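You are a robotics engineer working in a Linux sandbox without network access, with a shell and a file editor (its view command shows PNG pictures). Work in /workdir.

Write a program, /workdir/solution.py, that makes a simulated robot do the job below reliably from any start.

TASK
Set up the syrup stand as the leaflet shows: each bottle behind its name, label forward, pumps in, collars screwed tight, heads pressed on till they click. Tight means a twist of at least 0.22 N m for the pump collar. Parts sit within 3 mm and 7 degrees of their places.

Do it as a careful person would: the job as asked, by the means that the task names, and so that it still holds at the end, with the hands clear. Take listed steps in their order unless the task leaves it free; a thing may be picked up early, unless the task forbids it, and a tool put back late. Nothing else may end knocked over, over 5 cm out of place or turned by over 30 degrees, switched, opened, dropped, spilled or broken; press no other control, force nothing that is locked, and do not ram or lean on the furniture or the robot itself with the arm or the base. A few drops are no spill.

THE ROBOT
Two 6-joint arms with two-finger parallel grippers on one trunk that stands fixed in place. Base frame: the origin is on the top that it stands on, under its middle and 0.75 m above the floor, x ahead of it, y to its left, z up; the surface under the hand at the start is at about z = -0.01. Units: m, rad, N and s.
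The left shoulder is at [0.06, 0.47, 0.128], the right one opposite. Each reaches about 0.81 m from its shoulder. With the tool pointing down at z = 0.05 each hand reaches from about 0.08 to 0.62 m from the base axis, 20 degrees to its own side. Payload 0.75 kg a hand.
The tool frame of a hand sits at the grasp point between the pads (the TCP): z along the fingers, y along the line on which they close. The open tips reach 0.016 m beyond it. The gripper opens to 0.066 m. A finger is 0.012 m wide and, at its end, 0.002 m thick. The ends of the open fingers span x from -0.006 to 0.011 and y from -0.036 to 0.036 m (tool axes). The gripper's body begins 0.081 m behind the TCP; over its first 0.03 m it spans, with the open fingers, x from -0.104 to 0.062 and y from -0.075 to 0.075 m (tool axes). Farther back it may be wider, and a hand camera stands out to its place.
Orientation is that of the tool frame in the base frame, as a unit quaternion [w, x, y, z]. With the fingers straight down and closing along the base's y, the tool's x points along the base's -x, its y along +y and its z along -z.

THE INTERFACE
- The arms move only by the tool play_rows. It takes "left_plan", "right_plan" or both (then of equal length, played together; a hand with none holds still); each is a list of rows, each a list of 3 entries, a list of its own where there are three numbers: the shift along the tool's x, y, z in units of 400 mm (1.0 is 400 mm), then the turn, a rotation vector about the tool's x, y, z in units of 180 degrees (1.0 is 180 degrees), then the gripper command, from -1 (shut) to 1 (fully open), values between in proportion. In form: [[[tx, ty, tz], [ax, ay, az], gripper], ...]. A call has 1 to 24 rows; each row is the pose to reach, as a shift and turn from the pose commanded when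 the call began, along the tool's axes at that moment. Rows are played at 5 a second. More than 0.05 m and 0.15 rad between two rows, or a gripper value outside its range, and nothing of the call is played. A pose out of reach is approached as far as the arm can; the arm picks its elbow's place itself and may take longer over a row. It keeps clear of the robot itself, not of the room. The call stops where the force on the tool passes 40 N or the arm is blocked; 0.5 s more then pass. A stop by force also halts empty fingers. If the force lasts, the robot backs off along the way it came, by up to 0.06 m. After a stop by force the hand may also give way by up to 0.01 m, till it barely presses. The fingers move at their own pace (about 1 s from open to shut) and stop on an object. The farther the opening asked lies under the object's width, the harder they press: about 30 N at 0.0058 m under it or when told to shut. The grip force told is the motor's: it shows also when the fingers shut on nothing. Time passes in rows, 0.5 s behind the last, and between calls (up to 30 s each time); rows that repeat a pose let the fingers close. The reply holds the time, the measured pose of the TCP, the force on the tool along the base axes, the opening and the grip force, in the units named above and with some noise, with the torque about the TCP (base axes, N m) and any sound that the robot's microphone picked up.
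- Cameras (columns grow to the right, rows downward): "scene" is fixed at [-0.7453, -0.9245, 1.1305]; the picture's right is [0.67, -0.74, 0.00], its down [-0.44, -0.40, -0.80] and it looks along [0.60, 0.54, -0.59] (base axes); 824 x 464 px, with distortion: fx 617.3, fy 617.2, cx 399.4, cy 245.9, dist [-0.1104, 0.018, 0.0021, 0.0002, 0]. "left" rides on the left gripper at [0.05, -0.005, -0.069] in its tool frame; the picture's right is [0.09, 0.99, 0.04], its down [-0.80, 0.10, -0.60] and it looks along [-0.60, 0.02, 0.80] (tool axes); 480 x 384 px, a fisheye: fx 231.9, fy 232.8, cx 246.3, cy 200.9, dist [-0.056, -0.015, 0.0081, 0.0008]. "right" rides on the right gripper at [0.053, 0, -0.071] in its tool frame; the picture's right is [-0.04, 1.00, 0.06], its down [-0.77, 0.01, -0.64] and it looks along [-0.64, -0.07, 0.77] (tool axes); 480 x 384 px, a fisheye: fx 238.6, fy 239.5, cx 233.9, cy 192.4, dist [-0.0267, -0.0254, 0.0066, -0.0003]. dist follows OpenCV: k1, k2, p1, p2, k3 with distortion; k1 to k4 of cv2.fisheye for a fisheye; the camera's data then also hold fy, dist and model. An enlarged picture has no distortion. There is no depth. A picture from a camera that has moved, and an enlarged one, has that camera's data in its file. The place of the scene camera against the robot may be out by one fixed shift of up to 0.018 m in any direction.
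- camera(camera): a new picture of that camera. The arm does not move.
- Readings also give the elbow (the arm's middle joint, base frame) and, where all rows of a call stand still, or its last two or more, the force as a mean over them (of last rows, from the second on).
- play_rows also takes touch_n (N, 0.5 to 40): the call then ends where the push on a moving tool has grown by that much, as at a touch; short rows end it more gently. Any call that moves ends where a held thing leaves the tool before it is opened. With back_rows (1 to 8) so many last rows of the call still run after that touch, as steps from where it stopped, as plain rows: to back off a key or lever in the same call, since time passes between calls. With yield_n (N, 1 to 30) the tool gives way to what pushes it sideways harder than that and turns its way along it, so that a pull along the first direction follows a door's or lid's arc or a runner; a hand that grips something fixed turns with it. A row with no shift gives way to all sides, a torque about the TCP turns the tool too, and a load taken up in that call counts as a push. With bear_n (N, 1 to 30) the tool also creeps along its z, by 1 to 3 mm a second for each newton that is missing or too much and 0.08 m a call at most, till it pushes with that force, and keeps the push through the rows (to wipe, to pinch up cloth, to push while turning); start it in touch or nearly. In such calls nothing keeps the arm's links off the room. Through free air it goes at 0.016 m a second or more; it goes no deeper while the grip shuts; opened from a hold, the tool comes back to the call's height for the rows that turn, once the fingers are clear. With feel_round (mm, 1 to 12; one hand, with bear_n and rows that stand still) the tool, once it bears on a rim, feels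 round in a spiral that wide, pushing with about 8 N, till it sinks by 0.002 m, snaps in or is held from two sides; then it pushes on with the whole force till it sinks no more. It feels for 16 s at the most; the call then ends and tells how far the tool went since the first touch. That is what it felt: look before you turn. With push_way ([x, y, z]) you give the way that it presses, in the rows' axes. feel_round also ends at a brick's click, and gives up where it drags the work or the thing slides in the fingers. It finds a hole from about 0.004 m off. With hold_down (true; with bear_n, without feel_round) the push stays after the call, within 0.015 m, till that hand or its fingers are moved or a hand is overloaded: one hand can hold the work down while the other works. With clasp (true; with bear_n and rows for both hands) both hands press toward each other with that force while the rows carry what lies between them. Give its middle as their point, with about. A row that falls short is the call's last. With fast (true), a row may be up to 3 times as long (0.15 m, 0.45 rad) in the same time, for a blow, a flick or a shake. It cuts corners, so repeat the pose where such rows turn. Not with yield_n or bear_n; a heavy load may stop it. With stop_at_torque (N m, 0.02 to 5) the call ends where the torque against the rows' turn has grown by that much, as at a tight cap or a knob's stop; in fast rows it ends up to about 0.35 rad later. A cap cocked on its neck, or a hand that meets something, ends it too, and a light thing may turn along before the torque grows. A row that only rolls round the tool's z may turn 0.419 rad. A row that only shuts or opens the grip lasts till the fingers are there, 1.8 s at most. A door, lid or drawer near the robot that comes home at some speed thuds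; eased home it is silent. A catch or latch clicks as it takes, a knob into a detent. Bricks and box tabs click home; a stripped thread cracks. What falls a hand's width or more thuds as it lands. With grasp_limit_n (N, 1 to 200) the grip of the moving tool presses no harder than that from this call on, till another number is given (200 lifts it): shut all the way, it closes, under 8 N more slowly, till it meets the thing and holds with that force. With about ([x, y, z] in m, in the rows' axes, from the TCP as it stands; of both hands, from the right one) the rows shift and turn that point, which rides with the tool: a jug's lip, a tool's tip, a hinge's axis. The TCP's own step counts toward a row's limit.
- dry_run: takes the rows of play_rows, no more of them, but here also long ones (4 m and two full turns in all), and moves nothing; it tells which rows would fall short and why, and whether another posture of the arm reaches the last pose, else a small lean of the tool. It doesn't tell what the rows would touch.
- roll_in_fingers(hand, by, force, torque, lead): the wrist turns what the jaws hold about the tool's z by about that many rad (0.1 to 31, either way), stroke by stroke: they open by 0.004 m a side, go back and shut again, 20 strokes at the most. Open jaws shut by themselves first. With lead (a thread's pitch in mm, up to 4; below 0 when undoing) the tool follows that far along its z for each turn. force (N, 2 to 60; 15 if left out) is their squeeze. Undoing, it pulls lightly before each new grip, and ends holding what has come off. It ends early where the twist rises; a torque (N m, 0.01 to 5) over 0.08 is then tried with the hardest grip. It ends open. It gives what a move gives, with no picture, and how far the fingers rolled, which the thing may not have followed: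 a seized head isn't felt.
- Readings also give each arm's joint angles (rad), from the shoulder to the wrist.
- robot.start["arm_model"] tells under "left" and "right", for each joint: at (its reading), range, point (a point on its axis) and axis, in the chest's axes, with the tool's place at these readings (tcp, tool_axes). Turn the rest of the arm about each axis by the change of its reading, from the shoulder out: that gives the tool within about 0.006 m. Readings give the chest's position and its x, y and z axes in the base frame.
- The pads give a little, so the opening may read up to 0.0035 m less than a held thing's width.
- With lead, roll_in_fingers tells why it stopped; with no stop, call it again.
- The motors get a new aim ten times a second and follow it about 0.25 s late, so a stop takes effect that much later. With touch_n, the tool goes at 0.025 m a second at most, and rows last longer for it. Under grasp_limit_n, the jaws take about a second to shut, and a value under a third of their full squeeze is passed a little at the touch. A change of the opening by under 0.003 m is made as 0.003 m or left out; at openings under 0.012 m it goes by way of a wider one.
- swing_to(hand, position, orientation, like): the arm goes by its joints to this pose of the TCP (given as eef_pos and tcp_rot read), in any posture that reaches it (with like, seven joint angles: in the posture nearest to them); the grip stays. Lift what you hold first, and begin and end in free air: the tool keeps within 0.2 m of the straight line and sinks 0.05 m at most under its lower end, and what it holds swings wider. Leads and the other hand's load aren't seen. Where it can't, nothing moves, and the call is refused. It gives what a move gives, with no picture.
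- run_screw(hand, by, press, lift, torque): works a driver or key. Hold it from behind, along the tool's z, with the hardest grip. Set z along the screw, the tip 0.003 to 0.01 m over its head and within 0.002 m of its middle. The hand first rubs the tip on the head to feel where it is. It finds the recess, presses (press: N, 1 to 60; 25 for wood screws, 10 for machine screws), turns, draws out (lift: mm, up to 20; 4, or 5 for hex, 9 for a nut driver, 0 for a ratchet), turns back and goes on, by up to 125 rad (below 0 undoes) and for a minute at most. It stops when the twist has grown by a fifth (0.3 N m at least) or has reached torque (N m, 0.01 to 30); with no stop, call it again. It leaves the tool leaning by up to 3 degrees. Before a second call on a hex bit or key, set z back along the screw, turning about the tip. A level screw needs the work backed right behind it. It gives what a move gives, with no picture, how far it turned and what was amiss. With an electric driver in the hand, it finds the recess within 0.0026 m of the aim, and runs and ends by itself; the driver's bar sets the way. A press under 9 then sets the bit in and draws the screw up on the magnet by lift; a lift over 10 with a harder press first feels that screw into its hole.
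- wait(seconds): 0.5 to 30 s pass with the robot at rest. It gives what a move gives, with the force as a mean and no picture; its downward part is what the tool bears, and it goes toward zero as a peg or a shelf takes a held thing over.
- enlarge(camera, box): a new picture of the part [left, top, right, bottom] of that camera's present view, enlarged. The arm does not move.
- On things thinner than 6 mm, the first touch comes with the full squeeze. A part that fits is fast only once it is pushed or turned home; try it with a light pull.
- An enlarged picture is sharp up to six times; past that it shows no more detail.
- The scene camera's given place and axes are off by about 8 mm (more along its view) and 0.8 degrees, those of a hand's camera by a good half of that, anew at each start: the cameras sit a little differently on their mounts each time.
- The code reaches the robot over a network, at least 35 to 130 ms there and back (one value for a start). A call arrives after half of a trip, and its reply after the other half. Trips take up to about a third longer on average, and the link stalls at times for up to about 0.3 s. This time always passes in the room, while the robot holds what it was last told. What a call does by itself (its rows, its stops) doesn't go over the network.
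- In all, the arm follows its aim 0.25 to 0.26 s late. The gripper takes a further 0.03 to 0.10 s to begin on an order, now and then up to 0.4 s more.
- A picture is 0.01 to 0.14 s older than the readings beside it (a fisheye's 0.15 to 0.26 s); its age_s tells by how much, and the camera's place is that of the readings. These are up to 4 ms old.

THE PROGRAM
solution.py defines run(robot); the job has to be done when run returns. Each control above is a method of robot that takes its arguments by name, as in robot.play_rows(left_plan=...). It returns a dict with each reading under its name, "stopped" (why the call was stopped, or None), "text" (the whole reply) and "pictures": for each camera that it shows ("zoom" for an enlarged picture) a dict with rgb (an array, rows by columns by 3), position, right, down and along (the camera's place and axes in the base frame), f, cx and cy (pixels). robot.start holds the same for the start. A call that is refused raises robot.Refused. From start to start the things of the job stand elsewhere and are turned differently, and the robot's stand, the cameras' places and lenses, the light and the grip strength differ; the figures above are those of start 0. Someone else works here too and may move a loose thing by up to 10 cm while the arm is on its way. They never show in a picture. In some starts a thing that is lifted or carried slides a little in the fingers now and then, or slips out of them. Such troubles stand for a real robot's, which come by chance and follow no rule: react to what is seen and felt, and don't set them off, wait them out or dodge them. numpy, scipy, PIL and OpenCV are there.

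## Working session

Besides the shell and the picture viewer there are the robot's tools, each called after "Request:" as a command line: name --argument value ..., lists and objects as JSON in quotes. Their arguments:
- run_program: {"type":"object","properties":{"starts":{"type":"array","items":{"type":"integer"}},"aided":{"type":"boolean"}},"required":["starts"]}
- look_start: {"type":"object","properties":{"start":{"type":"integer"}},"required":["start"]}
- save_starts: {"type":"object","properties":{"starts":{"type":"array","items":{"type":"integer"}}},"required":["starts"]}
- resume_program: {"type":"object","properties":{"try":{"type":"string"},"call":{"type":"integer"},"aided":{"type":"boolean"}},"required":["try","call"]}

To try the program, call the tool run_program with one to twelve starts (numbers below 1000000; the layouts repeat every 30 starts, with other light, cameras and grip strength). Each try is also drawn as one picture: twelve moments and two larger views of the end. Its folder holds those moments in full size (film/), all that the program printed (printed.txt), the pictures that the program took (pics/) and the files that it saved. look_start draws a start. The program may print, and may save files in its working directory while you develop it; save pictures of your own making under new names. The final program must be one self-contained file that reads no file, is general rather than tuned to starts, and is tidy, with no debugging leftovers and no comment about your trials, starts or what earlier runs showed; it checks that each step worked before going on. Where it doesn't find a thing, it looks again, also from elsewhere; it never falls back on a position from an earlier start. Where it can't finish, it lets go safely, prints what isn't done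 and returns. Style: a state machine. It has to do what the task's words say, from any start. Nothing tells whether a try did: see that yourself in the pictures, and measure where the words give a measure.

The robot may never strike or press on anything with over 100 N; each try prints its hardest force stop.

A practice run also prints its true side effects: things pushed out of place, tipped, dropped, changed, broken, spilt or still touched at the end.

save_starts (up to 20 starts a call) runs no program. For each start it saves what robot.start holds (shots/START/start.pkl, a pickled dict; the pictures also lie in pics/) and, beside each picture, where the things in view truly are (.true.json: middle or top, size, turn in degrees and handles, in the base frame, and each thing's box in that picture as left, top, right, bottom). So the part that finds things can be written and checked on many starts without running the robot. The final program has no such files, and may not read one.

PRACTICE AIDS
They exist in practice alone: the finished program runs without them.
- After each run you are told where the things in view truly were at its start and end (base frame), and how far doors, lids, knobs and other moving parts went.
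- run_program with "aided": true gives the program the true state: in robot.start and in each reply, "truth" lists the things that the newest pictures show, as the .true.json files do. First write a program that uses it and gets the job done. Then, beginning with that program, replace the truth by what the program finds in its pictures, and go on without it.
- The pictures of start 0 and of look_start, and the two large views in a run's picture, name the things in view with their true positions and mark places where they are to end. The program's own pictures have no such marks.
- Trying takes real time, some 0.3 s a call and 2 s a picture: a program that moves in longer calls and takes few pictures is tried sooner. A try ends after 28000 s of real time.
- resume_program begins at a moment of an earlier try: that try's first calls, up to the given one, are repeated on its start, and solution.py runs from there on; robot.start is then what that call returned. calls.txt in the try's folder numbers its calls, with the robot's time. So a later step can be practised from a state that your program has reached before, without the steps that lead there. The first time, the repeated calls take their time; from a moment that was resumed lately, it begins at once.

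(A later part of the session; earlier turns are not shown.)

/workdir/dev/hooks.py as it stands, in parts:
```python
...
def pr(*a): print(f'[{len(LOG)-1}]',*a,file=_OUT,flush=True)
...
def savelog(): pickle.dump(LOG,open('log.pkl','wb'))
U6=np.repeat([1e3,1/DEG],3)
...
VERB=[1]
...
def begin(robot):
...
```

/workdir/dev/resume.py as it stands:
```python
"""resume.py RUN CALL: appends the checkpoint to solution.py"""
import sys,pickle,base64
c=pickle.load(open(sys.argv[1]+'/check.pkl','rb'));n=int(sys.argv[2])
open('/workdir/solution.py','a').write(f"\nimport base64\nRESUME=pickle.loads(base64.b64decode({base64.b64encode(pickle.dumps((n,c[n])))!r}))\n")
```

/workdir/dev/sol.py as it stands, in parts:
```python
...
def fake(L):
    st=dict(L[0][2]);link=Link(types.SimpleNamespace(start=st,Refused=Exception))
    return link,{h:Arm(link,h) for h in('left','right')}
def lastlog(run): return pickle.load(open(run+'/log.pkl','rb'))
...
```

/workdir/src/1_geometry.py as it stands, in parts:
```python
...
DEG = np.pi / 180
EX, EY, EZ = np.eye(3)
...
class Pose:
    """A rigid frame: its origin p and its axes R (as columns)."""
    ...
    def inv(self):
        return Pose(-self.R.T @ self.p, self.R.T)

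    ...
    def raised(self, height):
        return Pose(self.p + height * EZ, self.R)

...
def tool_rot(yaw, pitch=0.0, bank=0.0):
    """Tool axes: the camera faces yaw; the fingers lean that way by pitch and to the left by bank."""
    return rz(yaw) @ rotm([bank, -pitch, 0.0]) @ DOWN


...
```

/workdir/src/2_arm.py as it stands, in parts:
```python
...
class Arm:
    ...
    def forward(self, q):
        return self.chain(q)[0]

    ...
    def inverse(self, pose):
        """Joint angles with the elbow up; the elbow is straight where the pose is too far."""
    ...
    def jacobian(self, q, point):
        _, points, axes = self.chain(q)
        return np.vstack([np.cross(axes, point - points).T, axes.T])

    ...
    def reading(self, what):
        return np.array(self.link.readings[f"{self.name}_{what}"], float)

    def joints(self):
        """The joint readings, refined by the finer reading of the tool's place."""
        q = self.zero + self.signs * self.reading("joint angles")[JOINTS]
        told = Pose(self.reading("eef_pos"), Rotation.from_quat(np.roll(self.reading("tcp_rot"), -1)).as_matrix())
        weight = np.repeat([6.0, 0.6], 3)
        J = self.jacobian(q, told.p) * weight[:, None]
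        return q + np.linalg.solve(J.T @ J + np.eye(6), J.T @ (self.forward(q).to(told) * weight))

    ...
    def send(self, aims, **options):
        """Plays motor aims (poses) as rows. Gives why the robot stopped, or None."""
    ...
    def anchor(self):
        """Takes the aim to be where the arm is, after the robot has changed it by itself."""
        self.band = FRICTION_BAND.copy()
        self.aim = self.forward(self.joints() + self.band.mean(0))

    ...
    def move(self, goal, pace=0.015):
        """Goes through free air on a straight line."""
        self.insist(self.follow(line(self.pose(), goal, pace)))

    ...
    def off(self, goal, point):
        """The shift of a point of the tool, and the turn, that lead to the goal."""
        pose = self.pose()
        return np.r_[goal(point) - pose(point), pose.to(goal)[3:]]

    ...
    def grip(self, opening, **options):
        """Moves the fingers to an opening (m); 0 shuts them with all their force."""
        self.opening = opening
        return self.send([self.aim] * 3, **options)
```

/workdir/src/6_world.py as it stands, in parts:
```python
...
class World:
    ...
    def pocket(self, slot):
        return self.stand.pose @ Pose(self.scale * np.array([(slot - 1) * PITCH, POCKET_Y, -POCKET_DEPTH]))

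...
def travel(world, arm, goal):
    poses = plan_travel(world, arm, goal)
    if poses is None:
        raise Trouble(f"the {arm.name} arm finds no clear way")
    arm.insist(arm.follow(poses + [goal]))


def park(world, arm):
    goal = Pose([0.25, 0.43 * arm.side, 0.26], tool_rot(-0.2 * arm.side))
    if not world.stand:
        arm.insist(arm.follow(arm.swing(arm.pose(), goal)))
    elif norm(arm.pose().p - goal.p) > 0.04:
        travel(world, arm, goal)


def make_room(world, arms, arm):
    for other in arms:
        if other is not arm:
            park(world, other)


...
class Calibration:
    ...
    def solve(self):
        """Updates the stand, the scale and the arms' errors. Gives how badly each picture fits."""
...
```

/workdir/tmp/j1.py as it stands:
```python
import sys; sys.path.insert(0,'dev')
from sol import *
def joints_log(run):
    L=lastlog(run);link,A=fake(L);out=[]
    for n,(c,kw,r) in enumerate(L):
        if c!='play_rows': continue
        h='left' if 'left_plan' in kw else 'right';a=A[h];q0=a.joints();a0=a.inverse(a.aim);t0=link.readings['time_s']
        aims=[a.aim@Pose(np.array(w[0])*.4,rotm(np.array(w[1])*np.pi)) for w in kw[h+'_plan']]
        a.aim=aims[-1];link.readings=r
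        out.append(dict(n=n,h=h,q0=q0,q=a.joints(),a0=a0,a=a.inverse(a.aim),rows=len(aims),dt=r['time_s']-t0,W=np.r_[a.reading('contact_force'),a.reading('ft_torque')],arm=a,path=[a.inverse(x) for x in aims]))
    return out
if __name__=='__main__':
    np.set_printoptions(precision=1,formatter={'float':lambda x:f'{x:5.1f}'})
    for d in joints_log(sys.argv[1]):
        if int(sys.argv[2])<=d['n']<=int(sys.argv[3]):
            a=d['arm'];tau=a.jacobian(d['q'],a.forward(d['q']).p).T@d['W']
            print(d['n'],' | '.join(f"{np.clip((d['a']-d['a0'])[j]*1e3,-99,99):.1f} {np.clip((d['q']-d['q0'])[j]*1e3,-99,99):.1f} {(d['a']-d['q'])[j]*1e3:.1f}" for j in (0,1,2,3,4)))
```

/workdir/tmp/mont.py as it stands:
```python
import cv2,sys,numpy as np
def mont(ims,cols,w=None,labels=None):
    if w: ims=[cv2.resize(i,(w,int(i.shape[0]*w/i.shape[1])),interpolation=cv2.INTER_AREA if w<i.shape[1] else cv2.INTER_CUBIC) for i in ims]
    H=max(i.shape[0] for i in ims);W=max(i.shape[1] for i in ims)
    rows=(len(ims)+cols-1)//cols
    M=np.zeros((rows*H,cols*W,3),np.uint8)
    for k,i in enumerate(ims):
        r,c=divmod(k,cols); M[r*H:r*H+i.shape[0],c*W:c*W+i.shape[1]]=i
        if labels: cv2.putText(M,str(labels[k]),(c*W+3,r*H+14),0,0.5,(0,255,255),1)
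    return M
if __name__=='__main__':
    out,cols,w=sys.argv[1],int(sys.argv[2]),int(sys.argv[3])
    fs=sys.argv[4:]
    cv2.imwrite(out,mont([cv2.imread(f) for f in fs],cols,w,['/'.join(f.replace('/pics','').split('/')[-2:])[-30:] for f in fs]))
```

```bash
cd /workdir && cat > tmp/j6.py <<'E'
import sys; sys.path.insert(0,'dev')
from sol import *
import pickle
np.set_printoptions(precision=1,formatter={'float':lambda x:f'{x:5.1f}'},linewidth=200)
L0=lastlog('runs/013_start0');link,A=fake(L0)
L=lastlog('runs/017_start0')
print(L[30][0],L[30][1],L[30][2]['text'])
R=pickle.load(open('runs/017_start0/R.pkl','rb'))
n=0
for i in range(1,len(R)):
    t=R[i][0]
    while True:
        n+=1
        h=[h for h in A if f'{h}_joint angles' in L[n][2] and np.allclose(L[n][2][f'{h}_joint angles'],R[i][3]) and f'{h}_plan' in L[n][1]]
        if h: break
    if t[0]!='step' or t[2] not in (1,2): continue
    a=A[h[0]];link.readings=L[n][2];q=R[i][2]
    tau=a.jacobian(q,a.forward(q).p).T@np.r_[a.reading('contact_force'),a.reading('ft_torque')]
    print(*t[1:],'dq',((R[i][2]-R[i-1][2])*1e3)[[1,2,4]],'lead',((R[i][1]-R[i][2])*1e3)[[1,2,4]],'tau',tau[[1,2,4]].round(2).tolist(),'dt',round(L[n][2]['time_s']-L[n-1][2].get('time_s',0),1))
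E
python3 tmp/j6.py | cut -c1-150
```

```text
play_rows {'left_plan': [[[-0.002871282256718243, -0.0032397312612704454, 0.0012207733043630847], [0.0003685500002495457, 5.309627544624602e-06, 0.000
left_eef_pos: [0.3548, -0.0488, 0.1424]
left_tcp_rot: [0.103, 0.775, 0.604, -0.154]
left_contact_force: [-7.9, 10.5, -6.0]
left_ft_torque: [-0.1, -0.12, 0.03]
left_finger_gap: 0.0477
left_grasp_force: 30.2
left_joint angles: [0.956, 0.771, 0.0, 0.71, 0.3, 1.44, -0.869]
left_elbow: [0.2051, 0.2638, 0.302]
right_eef_pos: [0.2457, -0.4266, 0.2592]
right_tcp_rot: [-0.003, -0.074, 0.997, 0.024]
right_contact_force: [3.6, 0.6, 2.3]
right_ft_torque: [0.05, -0.07, -0.03]
right_finger_gap: 0.066
right_grasp_force: 0.0
right_joint angles: [0.182, -0.552, 0.0, 1.976, 0.047, 1.717, 0.038]
right_elbow: [-0.045, -0.489, 0.4151]
left joints allow a turn about the tool's z of: [2.094, -3.84]
chest position: [0.0002, 0.0, 0.128]
chest axes: [[1.0, 0.0, 0.0], [0.0, 1.0, 0.0], [0.0, 0.0, 1.0]]
1 2 -1 dq [ -0.1   0.1  -1.8] lead [-15.4  -8.6 -15.4] tau [1.21, 0.69, 0.13] dt 0.8
1 2 -1 dq [  0.0   0.0   0.0] lead [-15.4  -9.6 -15.4] tau [1.51, 0.86, 0.17] dt 0.8
1 2 -1 dq [  0.1  -0.1  -0.2] lead [-15.5 -10.5 -15.2] tau [2.53, 2.67, 1.63] dt 0.7
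1 2 -1 dq [  0.2  -3.4   2.3] lead [-15.8  -8.1 -17.5] tau [3.69, 3.62, 1.99] dt 0.8
1 2 -1 dq [ -0.2   0.2  -1.7] lead [-15.6  -9.3 -15.8] tau [1.9, 1.46, 0.63] dt 0.8
1 2 -1 dq [  0.2  -0.6   1.0] lead [-15.8  -9.7 -16.8] tau [3.57, 3.38, 1.82] dt 0.8
1 2 -1 dq [  0.0   0.0   0.0] lead [-15.8 -11.7 -16.8] tau [3.15, 3.28, 1.94] dt 0.8
1 2 -1 dq [ -0.0  -5.2   1.2] lead [-15.7  -8.5 -18.0] tau [1.98, 1.76, 0.94] dt 0.9
1 2 -1 dq [  0.0   0.1  -1.0] lead [-15.8 -10.6 -17.0] tau [2.63, 2.83, 1.77] dt 0.7
1 2 -1 dq [  0.1  -4.6   0.3] lead [-15.9  -9.0 -17.3] tau [1.57, 1.47, 0.86] dt 0.8
1 2 -1 dq [ -0.4   0.8  -4.2] lead [-15.5 -12.8 -13.1] tau [0.98, -0.09, -0.64] dt 0.8
1 2 -1 dq [  0.2  -7.9   0.1] lead [-15.7  -9.9 -13.2] tau [0.66, -0.68, -1.17] dt 1.0
1 2 -1 dq [  0.5   1.1  -2.0] lead [-16.2 -16.0 -11.2] tau [1.57, 0.66, -0.17] dt 0.8
1 2 1 dq [ -0.1   0.1   0.2] lead [-15.8 -16.2  -4.7] tau [2.61, 1.94, 0.67] dt 0.7
1 2 1 dq [  0.4  -6.6   9.3] lead [-16.2  -8.6 -14.0] tau [2.82, 3.1, 1.9] dt 0.8
1 2 1 dq [  0.0   0.0   0.0] lead [-16.2  -7.6 -14.0] tau [3.41, 3.29, 1.79] dt 0.8
1 2 1 dq [ -0.6   1.2  -0.6] lead [-15.6  -7.8 -13.5] tau [1.18, 0.9, 0.37] dt 0.8
1 2 1 dq [  0.0   0.0   0.0] lead [-15.6  -6.8 -13.5] tau [1.73, 1.27, 0.48] dt 0.8
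1 2 1 dq [  0.1  -0.1  -0.6] lead [-15.7  -5.6 -12.9] tau [0.96, -0.3, -0.86] dt 0.8
1 2 1 dq [ -0.3  12.1  -8.5] lead [-15.4 -15.7  -4.4] tau [1.19, -0.1, -0.84] dt 0.7
1 2 1 dq [  0.0   0.0   0.0] lead [-15.4 -13.7  -4.4] tau [1.72, 0.7, -0.29] dt 0.8
1 2 1 dq [  0.0   0.0   0.0] lead [-15.4 -11.7  -4.4] tau [1.26, -0.1, -0.89] dt 0.8
1 2 1 dq [ -0.7   2.7   0.0] lead [-14.8 -11.4  -4.4] tau [1.3, -0.08, -0.86] dt 0.8
1 2 1 dq [  0.2  -0.7   6.5] lead [-14.9  -7.8 -10.9] tau [2.09, 1.35, 0.26] dt 0.8
1 2 1 dq [ -0.0   4.6  -0.7] lead [-14.9  -7.4 -10.2] tau [0.52, -0.88, -1.3] dt 0.7
1 2 1 dq [  0.3   4.5   6.2] lead [-15.2  -6.9 -16.4] tau [2.66, 3.07, 1.92] dt 0.8
1 1 1 dq [  0.5  -1.2   0.6] lead [-40.6  -5.9 -17.3] tau [2.72, 0.93, -0.52] dt 0.8
1 1 1 dq [  0.1  -2.9  -0.7] lead [-38.7  -3.0 -16.6] tau [3.39, 2.02, 0.25] dt 0.7
1 1 1 dq [ -0.2  -4.8   2.5] lead [-36.4   1.8 -19.1] tau [3.77, 2.52, 0.66] dt 0.8
1 1 1 dq [ -0.5   2.3  -5.8] lead [-34.0  -0.5 -13.3] tau [1.22, -1.51, -2.51] dt 0.8
1 1 1 dq [  0.1   6.2  -3.8] lead [-32.1  -6.7  -9.5] tau [0.36, -1.84, -2.34] dt 0.9
1 1 1 dq [ -0.1  -0.1   0.0] lead [-30.0  -6.7  -9.5] tau [1.9, -0.07, -1.17] dt 0.8
1 1 1 dq [  0.5  -8.1  10.4] lead [-26.5   1.4 -20.0] tau [3.58, 2.87, 1.2] dt 1.1
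1 1 1 dq [  0.0   2.0  -7.0] lead [-22.6  -0.6 -13.0] tau [1.49, 0.52, -0.34] dt 1.2
1 1 1 dq [  0.3  -0.3   1.5] lead [-18.9  -0.3 -14.5] tau [1.35, -0.06, -0.84] dt 1.2
1 1 1 dq [ -0.5  -1.6   4.8] lead [-14.3   1.4 -19.3] tau [3.34, 3.95, 2.62] dt 1.2
1 1 1 dq [  0.2   5.1  -4.1] lead [-10.5  -3.8 -15.2] tau [0.17, -0.62, -0.78] dt 1.2
1 1 1 dq [  4.2  -0.4   1.7] lead [-10.7  -3.4 -16.9] tau [3.34, 3.95, 2.61] dt 1.2
0 2 -1 dq [ -0.3  -2.2   0.1] lead [ -8.5  -4.8 -14.6] tau [1.05, 2.44, 1.53] dt 0.8
0 2 -1 dq [  0.7  -7.6   5.6] lead [ -9.2   1.8 -20.1] tau [1.14, 2.64, 1.64] dt 0.8
0 2 -1 dq [ -0.1  -0.4  -5.2] lead [ -9.0   1.2 -14.9] tau [-0.5, -0.59, -0.17] dt 0.7
0 2 -1 dq [ -0.2   0.5  -1.3] lead [ -8.9  -0.4 -13.6] tau [-0.58, 0.23, 0.5] dt 0.8
0 2 -1 dq [  0.0   0.0   0.0] lead [ -8.9  -1.4 -13.6] tau [-0.26, 0.17, 0.29] dt 0.8
0 2 -1 dq [  0.0   0.0   0.0] lead [ -8.9  -2.4 -13.6] tau [-0.15, 0.17, 0.23] dt 0.8
0 2 -1 dq [  0.1  -0.7   2.9] lead [ -9.0  -3.7 -16.5] tau [0.62, 2.39, 1.69] dt 0.8
0 2 -1 dq [ -0.1  -0.1   0.0] lead [ -8.9  -5.6 -16.5] tau [0.55, 0.76, 0.48] dt 0.8
0 2 -1 dq [ -0.2   0.5  -1.3] lead [ -8.7  -8.1 -15.2] tau [0.83, 1.34, 0.76] dt 0.7
0 2 -1 dq [  0.5  -8.1   5.0] lead [ -9.2  -3.0 -20.2] tau [1.48, 2.77, 1.62] dt 0.8
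0 2 -1 dq [  0.2  -0.4 -10.8] lead [ -9.4  -5.6  -9.4] tau [-0.01, -0.41, -0.28] dt 0.8
0 2 -1 dq [  0.2  -3.4   5.5] lead [ -9.6  -7.2 -14.9] tau [1.2, 2.27, 1.33] dt 0.8
0 2 -1 dq [  0.6 -14.9   7.2] lead [-10.2   2.7 -22.1] tau [0.03, 1.13, 1.03] dt 0.8
0 2 1 dq [  0.4   5.1  -2.2] lead [-10.1   0.3  -8.3] tau [-0.99, -1.74, -0.98] dt 0.7
0 2 1 dq [  0.0   0.0   0.0] lead [-10.1   1.3  -8.3] tau [-0.4, -1.34, -0.87] dt 0.8
0 2 1 dq [  0.0   0.0   0.0] lead [-10.1   2.3  -8.3] tau [-0.47, -1.2, -0.75] dt 0.8
0 2 1 dq [  0.3  -0.9   8.0] lead [-10.4   4.2 -16.3] tau [-0.1, 0.43, 0.35] dt 0.8
0 2 1 dq [ -0.1   0.2   0.4] lead [-10.3   5.0 -16.7] tau [-0.38, 0.51, 0.52] dt 0.8
0 2 1 dq [  0.0   0.0   0.0] lead [-10.3   6.0 -16.7] tau [-0.59, -0.69, -0.3] dt 0.7
0 2 1 dq [ -0.0   3.0  -0.3] lead [-10.3   5.0 -16.4] tau [-1.05, -1.63, -0.85] dt 0.8
0 2 1 dq [ -0.3   2.7  -3.1] lead [-10.0   4.3 -13.3] tau [-0.45, -1.13, -0.69] dt 0.8
0 2 1 dq [  0.8   9.1  -5.1] lead [-10.8  -2.7  -8.2] tau [-1.15, -2.13, -1.19] dt 0.8
0 2 1 dq [ -1.2   1.5   3.0] lead [ -9.6  -1.3 -11.2] tau [0.26, 0.62, 0.32] dt 0.8
0 2 1 dq [  0.2   0.2  -1.6] lead [ -9.8   1.5  -9.6] tau [-0.85, -1.57, -0.85] dt 0.8
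0 2 1 dq [  1.2  -0.6   3.0] lead [-10.9   7.1 -12.7] tau [-0.29, -0.19, -0.11] dt 0.7
0 2 1 dq [ -0.5   7.4  -2.9] lead [-10.4   4.7  -9.8] tau [-0.83, -1.28, -0.61] dt 0.8
0 1 1 dq [  0.0   0.0   0.0] lead [-32.6  -3.0 -19.4] tau [1.34, 0.31, -0.32] dt 0.8
0 1 1 dq [  0.1  -0.5  -0.6] lead [-30.7  -2.6 -18.8] tau [1.11, 0.44, -0.07] dt 0.8
0 1 1 dq [  0.2  -0.2  -1.3] lead [-28.9  -2.3 -17.5] tau [1.1, 0.55, 0.0] dt 0.8
0 1 1 dq [ -0.3   0.4  -5.3] lead [-26.6  -2.7 -12.2] tau [0.1, -1.33, -1.1] dt 0.8
0 1 1 dq [ -0.2   0.3  -2.9] lead [-24.4  -3.0  -9.2] tau [-0.33, -1.63, -1.15] dt 0.7
0 1 1 dq [  0.1  -0.1  -0.1] lead [-22.5  -2.9  -9.2] tau [0.46, -0.09, -0.3] dt 0.8
0 1 1 dq [  0.1   0.0   5.4] lead [-18.6  -2.9 -14.5] tau [1.15, 1.56, 0.69] dt 1.2
0 1 1 dq [ -0.1   0.3  -2.0] lead [-14.5  -3.2 -12.5] tau [-0.01, 0.1, 0.18] dt 1.2
0 1 1 dq [  0.0  -0.9   3.6] lead [-10.5  -2.3 -16.1] tau [0.97, 1.98, 1.16] dt 1.2
0 1 1 dq [ -0.2   0.2  -1.9] lead [ -6.3  -2.5 -14.2] tau [0.05, 0.87, 0.79] dt 1.2
0 1 1 dq [ -0.0   3.3  -9.8] lead [ -2.3  -5.8  -4.4] tau [-1.0, -1.29, -0.56] dt 1.1
0 1 1 dq [  1.9   0.2   4.4] lead [ -0.2  -6.0  -8.8] tau [-0.18, 0.45, 0.48] dt 1.2
```

```bash
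cd /workdir && cat runs/013_start0/printed.txt | tail -5 | cut -c1-600; ls runs/013_start0/film; python3 - <<'E'
import pickle
L=pickle.load(open('runs/013_start0/log.pkl','rb'))
for n in (192,203,204,206):
    print(n,[ (t['centre'],t.get('foot_top_z'),t['yaw']) for t in L[n][2].get('truth') or [] if 'cherry' in t['name']])
print([t for t in L[192][2]['truth'] if 'cherry' in t['name']])
E
python3 tmp/mont.py tmp/a.png 3 480 runs/013_start0/pics/219_zoom.png runs/013_start0/pics/225_zoom.png runs/013_start0/pics/226_zoom.png
```

```text
the bottle doesn't go in
00_0s.png
01_21s.png
02_46s.png
03_65s.png
04_85s.png
05_110s.png
06_139s.png
07_164s.png
08_197s.png
09_235s.png
10_293s.png
11_329s.png
192 [([0.366, -0.041, 0.08], [0.022, 0.138], -102.0)]
203 [([0.365, -0.044, 0.073], [0.017, 0.13], -104.0)]
204 [([0.366, -0.045, 0.074], [0.018, 0.13], -104.0)]
206 [([0.366, -0.045, 0.074], [0.017, 0.13], -104.0)]
[{'name': 'cherry syrup bottle', 'centre': [0.366, -0.041, 0.08], 'size': [0.048, 0.048, 0.113], 'yaw': -102.0, 'tilt': 4, 'foot_top_z': [0.022, 0.138]}]
```

View /workdir/tmp/a.png

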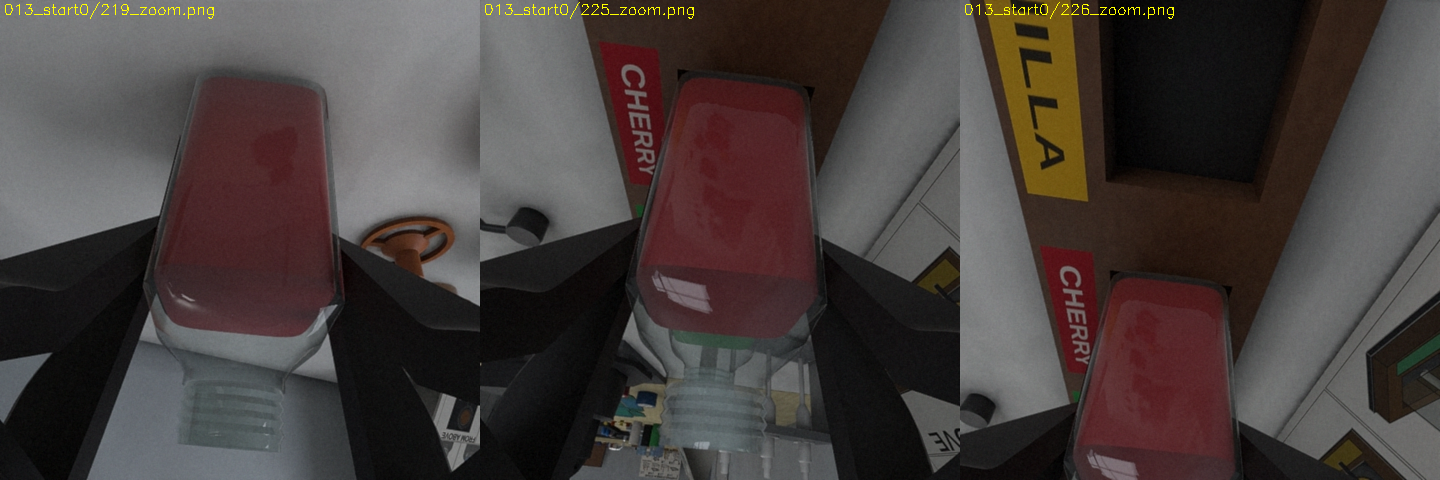

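```bash
cd /workdir && cat > dev/exp8.py <<'E'

def run(robot):
    link,arms,world=begin(robot);VERB[0]=0
    try:
        a=arms[1];park(world,arms[0]);home=Pose(world.pocket(1).p+.17*EZ,tool_rot(.6,10*DEG));travel(world,a,home)
        np.set_printoptions(precision=1)
        for name,opt in (('plain',{}),('yield',dict(yield_n=30)),('touch',dict(touch_n=40)),('fast',dict(fast=True)),('torque',dict(stop_at_torque=5))):
            a.anchor() if 0 else 0
            a.move(home.raised(-.01));a.move(home);D=[];t0=link.readings['time_s']
            for i in range(10):
                q0=a.joints();q=a.inverse(a.aim);a.send([a.forward(q+np.eye(6)[1]*2.5e-3)],**opt);D.append(a.joints()-q0)
            D=np.array(D)*1e3;pr(name,'shoulder: wrist',D[:,4],'rms',np.sqrt((D**2).mean(0)),'lead',(a.inverse(a.aim)-a.joints())*1e3,link.readings['time_s']-t0)
            D=[]
            for i in range(14):
                q0=a.joints();q=a.inverse(a.aim);a.send([a.forward(q+np.eye(6)[0]*1e-3)],**opt);D.append(a.joints()-q0)
            D=np.array(D)*1e3;pr(name,'waist',D[:,0],'rms',np.sqrt((D**2).mean(0)),'lead',(a.inverse(a.aim)-a.joints())*1e3)
    except Trouble as e: pr('TROUBLE',e);print(e)
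    finally: savelog()
E
./mk dev/hooks.py dev/exp8.py && python3 dev/resume.py runs/013_start0 174
```

```text
1595 solution.py
```

Request:
resume_program --try "013_start0" --call 174 --aided true

```text
start 0: the program ran to its end; ended at 398 s after 133 calls; force stops 0; side effects: none; picture: runs/018_start0/film.png
truly, at the start (base frame, m): vanilla syrup bottle middle [0.169, 0.133, 0.046], turned -138.0 degrees; syrup pump middle [0.334, -0.319, 0.071], turned -47.0 degrees; cherry syrup bottle middle [0.423, 0.297, 0.046], turned 12.0 degrees; syrup pump middle [0.376, -0.348, 0.071], turned 18.0 degrees; mint syrup bottle middle [0.455, 0.148, 0.046], turned -90.0 degrees; syrup pump middle [0.417, -0.377, 0.071], turned -29.0 degrees; pump collar middle [0.313, 0.175, -0.002], turned -119.0 degrees; pump head middle [0.271, -0.2, 0.0], turned 152.0 degrees; pump collar middle [0.248, 0.109, -0.002], turned -18.0 degrees; pump head middle [0.188, -0.111, 0.0], turned -100.0 degrees; pump collar middle [0.236, 0.015, -0.002], turned -126.0 degrees; pump head middle [0.152, -0.163, 0.0], turned -98.0 degrees; pump holder middle [0.376, -0.348, 0.046], turned -35.0 degrees; syrup stand middle [0.357, -0.042, 0.005], turned -102.0 degrees; syrup stand leaflet middle [0.562, -0.066, 0.123], turned -100.0 degrees; wooden hopper lid middle [0.377, 0.405, 0.0], turned -111.0 degrees
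truly, at the end (base frame, m): vanilla syrup bottle middle [0.169, 0.133, 0.046], turned -138.0 degrees; syrup pump middle [0.334, -0.319, 0.071], turned -47.0 degrees; cherry syrup bottle middle [0.423, 0.297, 0.046], turned 12.0 degrees; syrup pump middle [0.376, -0.348, 0.071], turned 18.0 degrees; mint syrup bottle middle [0.349, -0.118, 0.056], turned -103.0 degrees; syrup pump middle [0.417, -0.377, 0.071], turned -29.0 degrees; pump collar middle [0.313, 0.175, -0.002], turned -119.0 degrees; pump head middle [0.271, -0.2, 0.0], turned 152.0 degrees; pump collar middle [0.248, 0.109, -0.002], turned -18.0 degrees; pump head middle [0.188, -0.111, 0.0], turned -100.0 degrees; pump collar middle [0.236, 0.015, -0.002], turned -126.0 degrees; pump head middle [0.152, -0.163, 0.0], turned -98.0 degrees; syrup stand middle [0.357, -0.042, 0.005], turned -102.0 degrees; syrup stand leaflet middle [0.562, -0.066, 0.123], turned -100.0 degrees; copper grounds spout middle [0.296, 0.534, 0.009], turned -136.0 degrees; timer knob middle [0.34, 0.481, -0.001], turned -116.0 degrees
```

```bash
cd /workdir && cat runs/018_start0/out.txt | ./sq 220 | head -40
```

```text
[15] plain shoulder: wrist [.4 -2.2 -1.8 -5.3 1.6 8.2 .5 -3.5 -6.1 3.3] rms [.4 3.3 1.2 .6 4.1 1.7] lead [-.1 -3. -. 1.2 -11.1 1.9] 7.900000000000034
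[29] plain waist [1.6 .1 .1 1.7 .8 1.2 1.6 . 1.5 1.2 1. .1 1.1 .] rms [1.1 .9 .3 .4 .6 1.2] lead [1.8 -6.2 -.1 1.1 -9.5 -.1]
[41] yield shoulder: wrist [1.4 -2.7 -1. -6.1 -.2 -1.7 1.9 .1 -2.3 4.5] rms [.7 .2 .6 .8 2.8 1.8] lead [-3. -13.1 .7 .6 -13.7 -2.6] 7.900000000000034
[55] yield waist [. . 1.5 .2 1.6 -. . 1.9 .2 . 1.8 . 2.6 4.5] rms [1.7 .1 .2 .9 .9 1.4] lead [-3.2 -12.9 .6 3.4 -11.2 -4.6]
[67] touch shoulder: wrist [.1 6.6 -.1 .1 -.4 -3. 3.4 .5 -.6 5.] rms [.5 4.5 2.2 1.6 3. .7] lead [-4.5 -6.9 .2 .1 -16. -1.] 7.800000000000011
[81] touch waist [. . . -.1 . 3.4 .7 .7 2.3 1.5 .2 1.6 1.5 1.6] rms [1.4 .3 .7 .9 2.1 1.1] lead [-3.9 -8. 2.3 4.5 -9.2 -6.7]
[93] fast shoulder: wrist [-.2 -1.2 1.3 -.2 -1.1 2.8 . . -. 2.1] rms [.2 .3 .4 2.6 1.3 1.6] lead [-2.9 -8.1 -1.3 1.2 -14.1 -2.5] 7.800000000000011
[107] fast waist [-.1 -.1 .8 .5 1.3 5.4 1.7 . 1.6 .2 -.3 -. 1.1 .1] rms [1.6 .3 1.1 1.6 1.7 1.7] lead [-1. -9.4 2.7 1.9 -10.3 -2.3]
[119] torque shoulder: wrist [1.1 -2.6 -3.9 9.2 .2 -5.9 -1.1 -1.7 5.4 -5.5] rms [.3 .5 2.1 1.6 4.5 .2] lead [-6. -11.9 5.9 4.4 -10.1 -8.6] 7.899999999999977
[133] torque waist [.4 -.2 . -. . 1.7 .2 1.2 .4 4. . 1.7 1.2 1.1] rms [1.4 .2 .3 1.4 .9 2.5] lead [-3.6 -11.7 5.3 4.4 -13.6 -3.6]
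```

```bash
cd /workdir && cat > dev/exp9.py <<'E'

def run(robot):
    link,arms,world=begin(robot);VERB[0]=0
    try:
        R=[];park(world,arms[0])
        for a,xy,yaw,pitch,bank in ((arms[1],(.2,-.3),.8,0,0),(arms[1],(.12,-.06),1.4,30,0),(arms[1],(.2,-.3),.8+1.57,30,0),(arms[0],(.3,.28),-.7,25,0)):
            make_room(world,arms,a)
            home=Pose([*xy,world.table+.025],tool_rot(yaw,pitch*DEG,bank*DEG));a.grip(0);travel(world,a,home.raised(.02));a.move(home,.005)
            def rec(tag):
                q=a.joints();R.append((tag,a.name,a.inverse(a.aim),q,np.r_[a.reading('contact_force'),a.reading('ft_torque')],a.jacobian(q,a.forward(q).p)))
                pr(tag,'lead',(R[-1][2]-q)*1e3,'off',a.off(home,EZ*.015)*U6,'F',R[-1][4],'tau',R[-1][5].T@R[-1][4])
            rec(0);K=np.array([60,170,80,25,25,10]);q0=a.joints();lead=a.inverse(a.aim)-q0
            for f in (3,3,6,10,15,20,25):
                q=a.joints();J=a.jacobian(q,a.forward(q)(EZ*.015))
                if a.send([a.forward(q+lead+J[2]*-f/K)]*3): break
                rec(f)
            a.move(home.raised(.03))
        pickle.dump(R,open('R.pkl','wb'))
    except Trouble as e: pr('TROUBLE',e);print(e)
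    finally: savelog()
E
./mk dev/hooks.py dev/exp9.py && python3 dev/resume.py runs/013_start0 174
```

```text
1597 solution.py
```

Request:
resume_program --try "013_start0" --call 174 --aided true

```text
start 0: the program ran to its end; ended at 359 s after 43 calls; force stops 4, the hardest at 49 N; side effects: none; picture: runs/019_start0/film.png
truly, at the start (base frame, m): vanilla syrup bottle middle [0.169, 0.133, 0.046], turned -138.0 degrees; syrup pump middle [0.334, -0.319, 0.071], turned -47.0 degrees; cherry syrup bottle middle [0.423, 0.297, 0.046], turned 12.0 degrees; syrup pump middle [0.376, -0.348, 0.071], turned 18.0 degrees; mint syrup bottle middle [0.455, 0.148, 0.046], turned -90.0 degrees; syrup pump middle [0.417, -0.377, 0.071], turned -29.0 degrees; pump collar middle [0.313, 0.175, -0.002], turned -119.0 degrees; pump head middle [0.271, -0.2, 0.0], turned 152.0 degrees; pump collar middle [0.248, 0.109, -0.002], turned -18.0 degrees; pump head middle [0.188, -0.111, 0.0], turned -100.0 degrees; pump collar middle [0.236, 0.015, -0.002], turned -126.0 degrees; pump head middle [0.152, -0.163, 0.0], turned -98.0 degrees; pump holder middle [0.376, -0.348, 0.046], turned -35.0 degrees; syrup stand middle [0.357, -0.042, 0.005], turned -102.0 degrees; syrup stand leaflet middle [0.562, -0.066, 0.123], turned -100.0 degrees; wooden hopper lid middle [0.377, 0.405, 0.0], turned -111.0 degrees
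truly, at the end (base frame, m): vanilla syrup bottle middle [0.169, 0.133, 0.046], turned -138.0 degrees; syrup pump middle [0.334, -0.319, 0.071], turned -47.0 degrees; cherry syrup bottle middle [0.423, 0.297, 0.046], turned 12.0 degrees; syrup pump middle [0.376, -0.348, 0.071], turned 18.0 degrees; mint syrup bottle middle [0.349, -0.118, 0.056], turned -103.0 degrees; syrup pump middle [0.417, -0.377, 0.071], turned -29.0 degrees; pump collar middle [0.313, 0.175, -0.002], turned -119.0 degrees; pump head middle [0.271, -0.2, 0.0], turned 152.0 degrees; pump collar middle [0.248, 0.109, -0.002], turned -18.0 degrees; pump head middle [0.188, -0.111, 0.0], turned -100.0 degrees; pump collar middle [0.236, 0.015, -0.002], turned -126.0 degrees; pump head middle [0.152, -0.163, 0.0], turned -98.0 degrees; wooden hopper lid middle [0.377, 0.405, 0.0], turned -111.0 degrees; timer knob middle [0.34, 0.481, -0.001], turned -116.0 degrees; finger guard middle [0.463, 0.401, 0.004], turned -77.0 degrees; rubber bellows middle [0.427, 0.486, 0.008], turned -136.0 degrees
```

```bash
cd /workdir && cat runs/019_start0/out.txt | sed -E 's/([0-9]\.[0-9])[0-9]/\1/g' | ./sq 200 | head -40
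```

```text
[5] 0 lead [1.7 16.0 -.6 4.2 -28.6 -.9] off [1.6 1.7 .5 .5 -.3 -.1] F [. -.7 2.1 -.1 .0 .0] tau [-.0 -.2 -.0 -.1 .2 -.0]
[6] 3 lead [-.3 13.1 4.6 3.8 -21.9 -3.6] off [2.2 1.6 2.5 .6 -.4 -.1] F [.3 1.3 1.9 -.0 .0 .0] tau [.1 -.4 -.7 .0 -.1 -.0]
[7] 3 lead [1.4 11.9 6.1 3.4 -21.7 -.9] off [2.1 1.3 4.3 .7 -.4 -.1] F [1.1 1.3 2.1 -.0 .0 .0] tau [.0 -.5 -1.0 -.0 -.2 -.0]
[8] 6 lead [1.9 16.7 6.1 3.1 -23.4 -1.3] off [3.9 3.6 7.3 1.0 -.7 -.1] F [.6 -.4 10.1 -.1 .0 .0] tau [-.1 -2. -1.8 -.0 .1 -.0]
[9] 10 lead [2.4 30.5 19.7 2.4 -26.4 .7] off [3.9 3.8 7.6 .8 -.6 -.1] F [.5 . 28.8 -.0 .0 .0] tau [-.0 -6.0 -5.5 .0 .2 -.0]
[10] TEXT play_rows stopped in row 3 (right hand): the force on the tool passed its limit at 48 N (the readings are from after the stop); the commanded pose is now the measured one ['stops so far: 1, 
[11] TEXT play_rows None ['stops so far: 1, the hardest at 48 N']
[12] TEXT play_rows None ['stops so far: 1, the hardest at 48 N']
[13] TEXT play_rows None ['stops so far: 1, the hardest at 48 N']
[14] TEXT play_rows None ['stops so far: 1, the hardest at 48 N']
[14] 0 lead [7. -8.5 8.4 -41.0 -15.6 46.9] off [.2 .0 .4 .1 .1 -.1] F [.4 1.5 3.3 -.1 .0 -.0] tau [-.1 -1.4 -1.4 .0 -.4 .0]
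[15] TEXT play_rows None ['stops so far: 1, the hardest at 48 N']
[15] 3 lead [5.0 -3.0 5.6 -28.3 -5.3 30.5] off [1.3 6.3 5.7 1.1 .0 -.0] F [1.2 2.2 3. .2 .0 -.0] tau [-.3 -1.7 -2.0 .0 -.8 .0]
[16] TEXT play_rows None ['stops so far: 1, the hardest at 48 N']
[16] 3 lead [7.5 -1.2 18.4 -44.2 -1.3 49.3] off [1.3 6.4 5.8 1.0 -.0 .0] F [2.4 6.1 7.3 .1 .0 .] tau [-.5 -3.8 -4.8 -.0 -1.9 .0]
[17] TEXT play_rows None ['stops so far: 1, the hardest at 48 N']
[17] 6 lead [7.1 6.6 30.9 -43.8 5.1 51.7] off [1.4 6.9 5.8 1.2 -.0 -.0] F [1.3 9.5 10.2 .2 -.0 .0] tau [.0 -5.5 -7.1 -.0 -2.9 -.0]
[18] TEXT play_rows None ['stops so far: 1, the hardest at 48 N']
[18] 10 lead [6.5 17.6 42.9 -35.8 23.6 43.5] off [1.5 7.9 5.8 1.3 .0 -.1] F [2.9 15.5 16.5 .3 .0 -.0] tau [-.2 -8.9 -11.5 -. -4.6 .0]
[19] TEXT play_rows None ['stops so far: 1, the hardest at 48 N']
[19] 15 lead [7.1 30.0 63.2 -39.5 37.3 50.3] off [1.4 9.3 5.8 1.6 .1 -.2] F [2.5 24.9 24.5 .4 -.1 .0] tau [.6 -13.3 -17.6 -.1 -7.1 -.0]
[20] TEXT play_rows stopped in row 2 (right hand): the force on the tool passed its limit at 44 N (the readings are from after the stop); the commanded pose is now the measured one ['stops so far: 2, 
[21] TEXT play_rows None ['stops so far: 2, the hardest at 48 N']
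[22] TEXT play_rows None ['stops so far: 2, the hardest at 48 N']
[23] TEXT play_rows None ['stops so far: 2, the hardest at 48 N']
[24] TEXT play_rows None ['stops so far: 2, the hardest at 48 N']
[25] TEXT play_rows None ['stops so far: 2, the hardest at 48 N']
[25] 0 lead [-7.1 -1.0 13.5 11.6 -7.4 -17.8] off [.9 .4 -1.2 .2 -.1 -.0] F [-.1 .1 1.7 -.0 .0 .0] tau [.0 -.3 -.2 .0 .1 -.0]
[26] TEXT play_rows None ['stops so far: 2, the hardest at 48 N']
[26] 3 lead [-6.8 -2.2 9.6 2.9 -8.7 -8.3] off [3.1 2.0 1.5 .3 -.2 -.3] F [1.5 .6 2.2 .0 .1 .0] tau [-.1 -.5 -.8 .2 .0 -.0]
[27] TEXT play_rows None ['stops so far: 2, the hardest at 48 N']
[27] 3 lead [-7.1 -1.8 11.3 3.8 -10.0 -8.5] off [5.0 3.5 3.9 .4 -.2 -.6] F [1.4 .9 2.8 .0 .1 .0] tau [-.0 -.6 -.9 .2 .0 -.0]
[28] TEXT play_rows None ['stops so far: 2, the hardest at 48 N']
[28] 6 lead [-5.2 6.3 17.1 -5.8 -16.4 -10.4] off [4.8 4.3 5.3 .4 .1 -.5] F [2.8 -.2 16.6 .0 -.0 .0] tau [-.4 -3.5 -3.3 .9 .7 -.0]
[29] TEXT play_rows None ['stops so far: 2, the hardest at 48 N']
[29] 10 lead [-7.2 13.4 27.3 -13.8 -36.6 -15.9] off [4.8 4.3 5.3 .3 .4 -.4] F [1.6 1.1 30.9 -.0 .1 .0] tau [-.0 -6.0 -4.8 1.8 2.1 .0]
[30] TEXT play_rows stopped in row 3 (right hand): the force on the tool passed its limit at 49 N (the readings are from after the stop); the commanded pose is now the measured one ['stops so far: 3, 
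[31] TEXT play_rows None ['stops so far: 3, the hardest at 49 N']
[32] TEXT play_rows None ['stops so far: 3, the hardest at 49 N']
[33] TEXT play_rows None ['stops so far: 3, the hardest at 49 N']
```

```bash
cd /workdir
cat > tmp/j7.py <<'E'
import sys; sys.path[:0]=['dev','tmp']
from j1 import *
np.set_printoptions(precision=1,formatter={'float':lambda x:f'{x:5.1f}'},linewidth=200)
DATA={}
for run in ['012_start1','012_start12','012_start25','012_start7','013_start0','013_start16']:
    D=joints_log('runs/'+run)
    for h in ('left','right'):
        S=[]
        for d in D:
            if d['h']!=h or d['rows']<6: continue
            P=np.array([d['a0']]+d['path']);push=np.zeros(6);hw=np.array([3,10,7,3,3,3])*1e-3
            for s in np.diff(P,axis=0): push=np.clip(push+s/hw,-1,1)
            if abs(P[-1]-P[-2]).max()>0.01: continue
            a=d['arm'];q=d['q']
            if d['n']>140: continue
            S.append((q,d['a']-q,push,a.jacobian(q,np.array([.33,0,.22])),d['W']))
        DATA[run,h]=S
pickle.dump(DATA,open('tmp/leads.pkl','wb'))
for k,S in DATA.items():
    print(k,len(S),np.mean([s[1] for s in S],0)*1e3,np.std([s[1] for s in S],0)*1e3)
E
python3 tmp/j7.py
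cat > tmp/j8.py <<'E'
import pickle,numpy as np
np.set_printoptions(precision=1,formatter={'float':lambda x:f'{x:5.1f}'},linewidth=220)
DATA=pickle.load(open('tmp/leads.pkl','rb'))
sig=np.array([1.5,4,4,2,4,2])
def feats(q,push,J):
    upper,fore=np.cos(np.cumsum(q[1:3]));hand=np.cos(q[4])*fore-np.sin(q[4])*np.cos(q[3])*np.sin(q[1]+q[2])
    loads=[0,.7*upper+.45*fore+.1*hand,fore+.2*hand,np.sin(q[4])*np.sin(q[3])*fore,hand,0]
    return np.linalg.inv(J),np.hstack([np.eye(6),np.diag(loads)[:,1:5],np.diag(push),np.diag(push*np.abs(loads))[:,1:5]])
K=list(DATA);rows=[];y=[]
for i,k in enumerate(K):
    for q,l,push,J,W in DATA[k]:
        T,G=feats(q,push,J);A=np.zeros((6,6*len(K)));A[:,6*i:6*i+6]=T
        rows.append(np.hstack([G,A])/sig[:,None]);y.append(l*1e3/sig)
A=np.vstack(rows);y=np.concatenate(y);x=np.linalg.solve(A.T@A+1e-3*np.eye(A.shape[1]),A.T@y)
print('const',x[:6],'sag',x[6:10],'half',x[10:16],'halfload',x[16:20]);print(x[20:].reshape(-1,6))
r=(y-A@x).reshape(-1,6)*sig;print('res',r.std(0));print(np.corrcoef(r.T).round(1))
E
python3 tmp/j8.py
```

```text
('012_start1', 'left') 20 [ -0.9  -2.4   1.3  -1.0 -16.1  -1.2] [  5.1   9.2   9.4   5.6   5.4   7.5]
('012_start1', 'right') 26 [  1.0 -10.4   7.8  -2.3 -14.6   4.1] [  3.1   9.2   7.6   5.0   5.7   6.5]
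('012_start12', 'left') 24 [ -2.2 -18.9  10.8   2.1 -16.3   0.3] [  3.3  10.1   7.6   6.5   4.6   6.9]
('012_start12', 'right') 26 [ -1.0  -8.2   3.6  -2.8 -15.0  -0.5] [  4.4   8.9   9.1   7.0   6.6   4.4]
('012_start25', 'left') 21 [  1.0  -4.3   1.2  -1.6 -14.7   1.1] [  3.6  10.0   9.0   5.2   4.1   5.4]
('012_start25', 'right') 22 [ -0.4  -7.5   4.3   0.3 -15.3   1.4] [  2.6  10.1   8.4   6.2   6.0   4.7]
('012_start7', 'left') 24 [  1.6  -9.0   5.2  -1.2 -14.5   2.2] [  3.5  10.1  10.5   6.6   6.2   5.6]
('012_start7', 'right') 22 [  0.5 -11.7   8.7  -0.3 -17.1   1.9] [  3.1   9.0   6.6   5.9   4.1   4.9]
('013_start0', 'left') 34 [ -0.1  -7.1   3.4  -2.3 -14.8   2.4] [  3.5  10.5   9.4   5.3   5.7   6.4]
('013_start0', 'right') 30 [  0.6  -9.7   5.5  -0.3 -15.6   1.8] [  3.8   9.9   8.9   7.4   4.2   7.7]
('013_start16', 'left') 34 [  0.2  -8.2   6.0  -0.3 -15.9   0.1] [  3.4   8.4   9.4   5.3   5.5   7.3]
('013_start16', 'right') 31 [ -0.7 -12.0   7.5   1.3 -17.1   1.6] [  4.0  11.3  11.8   6.0   6.2   6.0]
const [ -0.8  -0.1   6.1  -0.3  -1.2   0.6] sag [-22.4 -13.8   8.0  -1.6] half [  2.3   2.6  -1.8   1.2   2.2   1.9] halfload [ 13.4   9.5   3.1   2.9]
[[  1.5  -2.6  -7.8   4.2   2.9   0.3]
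 [  0.2   0.3  -3.6  -0.3  -1.9  -0.4]
 [ -0.5   0.4  -3.5   1.0  -3.3  -1.5]
 [  1.3   0.4  -2.6  -0.1  -4.3   0.0]
 [  1.1  -1.8  -5.5   1.7   2.1  -1.4]
 [  0.3   1.2  -2.9   2.0  -0.2   0.6]
 [  1.3  -0.4  -4.9   1.1   1.3   0.8]
 [ -0.0   0.8  -3.7   1.1   0.4  -0.2]
 [  1.2  -1.2  -5.6   1.7   2.5   0.5]
 [  0.4   0.8  -3.1   1.9  -1.1  -1.5]
 [  0.7  -0.3  -4.2  -0.0   0.8   0.3]
 [ -0.0   0.9  -4.8   0.4   1.5   0.5]]
res [  2.4   3.3   4.8   2.7   4.0   3.7]
[[  1.0  -0.0  -0.0  -0.4   0.1   0.5]
 [ -0.0   1.0  -0.8   0.1   0.4  -0.0]
 [ -0.0  -0.8   1.0   0.0  -0.8  -0.0]
 [ -0.4   0.1   0.0   1.0   0.0  -0.4]
 [  0.1   0.4  -0.8   0.0   1.0   0.1]
 [  0.5  -0.0  -0.0  -0.4   0.1   1.0]]
```

```bash
cd /workdir && cat > dev/exp8.py <<'E'

def run(robot):
    link,arms,world=begin(robot);VERB[0]=0
    try:
        a=arms[1];a.aim=a.aim.raised(.0045);park(world,arms[0]);home=Pose(world.pocket(1).p+.17*EZ,tool_rot(.6,10*DEG));travel(world,a,home)
        np.set_printoptions(precision=1);E=np.eye(6)
        def test(name,j,d,n,show,pre=lambda q:[]):
            D=[]
            for i in range(n):
                q0=a.joints();q=a.inverse(a.aim)+E[j]*d*1e-3;a.send([a.forward(x) for x in pre(q)+[q]]);D.append(a.joints()-q0)
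            D=np.array(D)*1e3;pr(name,j,*[D[:,s] for s in show],'rms',np.sqrt((D**2).mean(0)),'lead',(a.inverse(a.aim)-a.joints())*1e3)
        test('j6',5,2,24,[5])
        for name,pre in (('wig6',lambda q:[q+.04*E[5]]),('wigsh',lambda q:[q-.012*E[1]]),('plain',lambda q:[])):
            a.move(home.raised(-.01));a.move(home)
            q=a.inverse(a.aim)+E[1]*.012*(name=='wigsh');a.send([a.forward(q)])
            test(name,1,1.5 if name=='wigsh' else 2.5,10,[4],pre)
            test(name,0,1,14,[0],pre)
        test('wrist',4,2,24,[4,3])
    except Trouble as e: pr('TROUBLE',e);print(e)
    finally: savelog()
E
./mk dev/hooks.py dev/exp8.py && python3 dev/resume.py runs/013_start0 174
```

```text
1597 solution.py
```

Request:
resume_program --try "013_start0" --call 174 --aided true

```text
start 0: the program ran to its end; ended at 408 s after 132 calls; force stops 0; side effects: none; picture: runs/020_start0/film.png
truly, at the start (base frame, m): vanilla syrup bottle middle [0.169, 0.133, 0.046], turned -138.0 degrees; syrup pump middle [0.334, -0.319, 0.071], turned -47.0 degrees; cherry syrup bottle middle [0.423, 0.297, 0.046], turned 12.0 degrees; syrup pump middle [0.376, -0.348, 0.071], turned 18.0 degrees; mint syrup bottle middle [0.455, 0.148, 0.046], turned -90.0 degrees; syrup pump middle [0.417, -0.377, 0.071], turned -29.0 degrees; pump collar middle [0.313, 0.175, -0.002], turned -119.0 degrees; pump head middle [0.271, -0.2, 0.0], turned 152.0 degrees; pump collar middle [0.248, 0.109, -0.002], turned -18.0 degrees; pump head middle [0.188, -0.111, 0.0], turned -100.0 degrees; pump collar middle [0.236, 0.015, -0.002], turned -126.0 degrees; pump head middle [0.152, -0.163, 0.0], turned -98.0 degrees; pump holder middle [0.376, -0.348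, 0.046], turned -35.0 degrees; syrup stand middle [0.357, -0.042, 0.005], turned -102.0 degrees; syrup stand leaflet middle [0.562, -0.066, 0.123], turned -100.0 degrees; wooden hopper lid middle [0.377, 0.405, 0.0], turned -111.0 degrees
truly, at the end (base frame, m): vanilla syrup bottle middle [0.169, 0.133, 0.046], turned -138.0 degrees; syrup pump middle [0.334, -0.319, 0.071], turned -47.0 degrees; cherry syrup bottle middle [0.423, 0.297, 0.046], turned 12.0 degrees; syrup pump middle [0.376, -0.348, 0.071], turned 18.0 degrees; mint syrup bottle middle [0.349, -0.118, 0.056], turned -103.0 degrees; syrup pump middle [0.417, -0.377, 0.071], turned -29.0 degrees; pump collar middle [0.313, 0.175, -0.002], turned -119.0 degrees; pump head middle [0.271, -0.2, 0.0], turned 152.0 degrees; pump collar middle [0.248, 0.109, -0.002], turned -18.0 degrees; pump head middle [0.188, -0.111, 0.0], turned -100.0 degrees; pump collar middle [0.236, 0.015, -0.002], turned -126.0 degrees; pump head middle [0.152, -0.163, 0.0], turned -98.0 degrees; syrup stand middle [0.357, -0.042, 0.005], turned -102.0 degrees; syrup stand leaflet middle [0.562, -0.066, 0.123], turned -100.0 degrees; copper grounds spout middle [0.296, 0.534, 0.009], turned -136.0 degrees; timer knob middle [0.34, 0.481, -0.001], turned -116.0 degrees
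```

```bash
cd /workdir && cat runs/020_start0/out.txt | ./sq 320 | head -40
```

```text
[27] j6 5 [-.9 . 8.1 . . . . 10.5 .1 2.2 .1 6.9 . . . . 3.1 . . . 4.1 -.1 6.9 5.3] rms [.6 .2 .2 1.2 2. 3.7] lead [-1. -6.9 -18.6 1.5 .8 4.4]
[40] wig6 1 [-.2 -3.5 -. 4.2 5.2 -7.2 2.8 3.5 -3.1 5.8] rms [.3 2.5 2.6 1.1 4.1 4.8] lead [-1.1 -10.5 -7.3 1.7 -6.3 -4.]
[54] wig6 0 [-.3 .1 .9 1.3 1.4 .9 2. .6 1.7 1.9 -.1 -.2 1.2 1.2] rms [1.2 .4 .9 1.2 2.9 2.7] lead [.1 -10.2 -13.5 1.2 1.5 -2.1]
[67] wigsh 1 [-1.8 1.3 -5. 1.4 . -3.1 3.8 1.3 3.3 -4.8] rms [.2 .4 2.4 1. 3. .3] lead [-.7 -12.3 -14.6 2.5 5.3 .1]
[81] wigsh 0 [-.1 -.2 3.3 .9 2.2 -.1 1.8 .1 2.5 -. .1 -.3 2.4 1.4] rms [1.6 .3 1.2 1.4 3.8 3.1] lead [-.5 -12.6 -14.5 2.5 .6 -.1]
[94] plain 1 [-.6 -2. -3.3 -.1 . -2.6 3. -.6 -4.8 4.1] rms [.2 1.3 .8 .4 2.7 .6] lead [-4.6 -15.2 -10.8 1.3 3.6 2.2]
[108] plain 0 [.2 . .8 1.2 .9 .2 2.2 . 1.3 -.4 . . 2. .] rms [1. .1 .7 1.4 1.6 2.2] lead [1.1 -14.5 -9.1 -.2 -3. 1.8]
[132] wrist 4 [. . . -. 3. . -.5 2.7 -.1 .1 6.2 7. .1 . . 5.4 2. . -.5 .2 10.4 .1 . -.6] [. . . .1 -2.2 -.7 .8 -2.5 -. -.1 -. 2.6 .7 . . -1.4 -.1 . -. . -1.8 -. . -.3] rms [.6 .2 1.2 1. 3.2 1.2] lead [-2.8 -14.9 -17.8 4.7 9.7 1.6]
```

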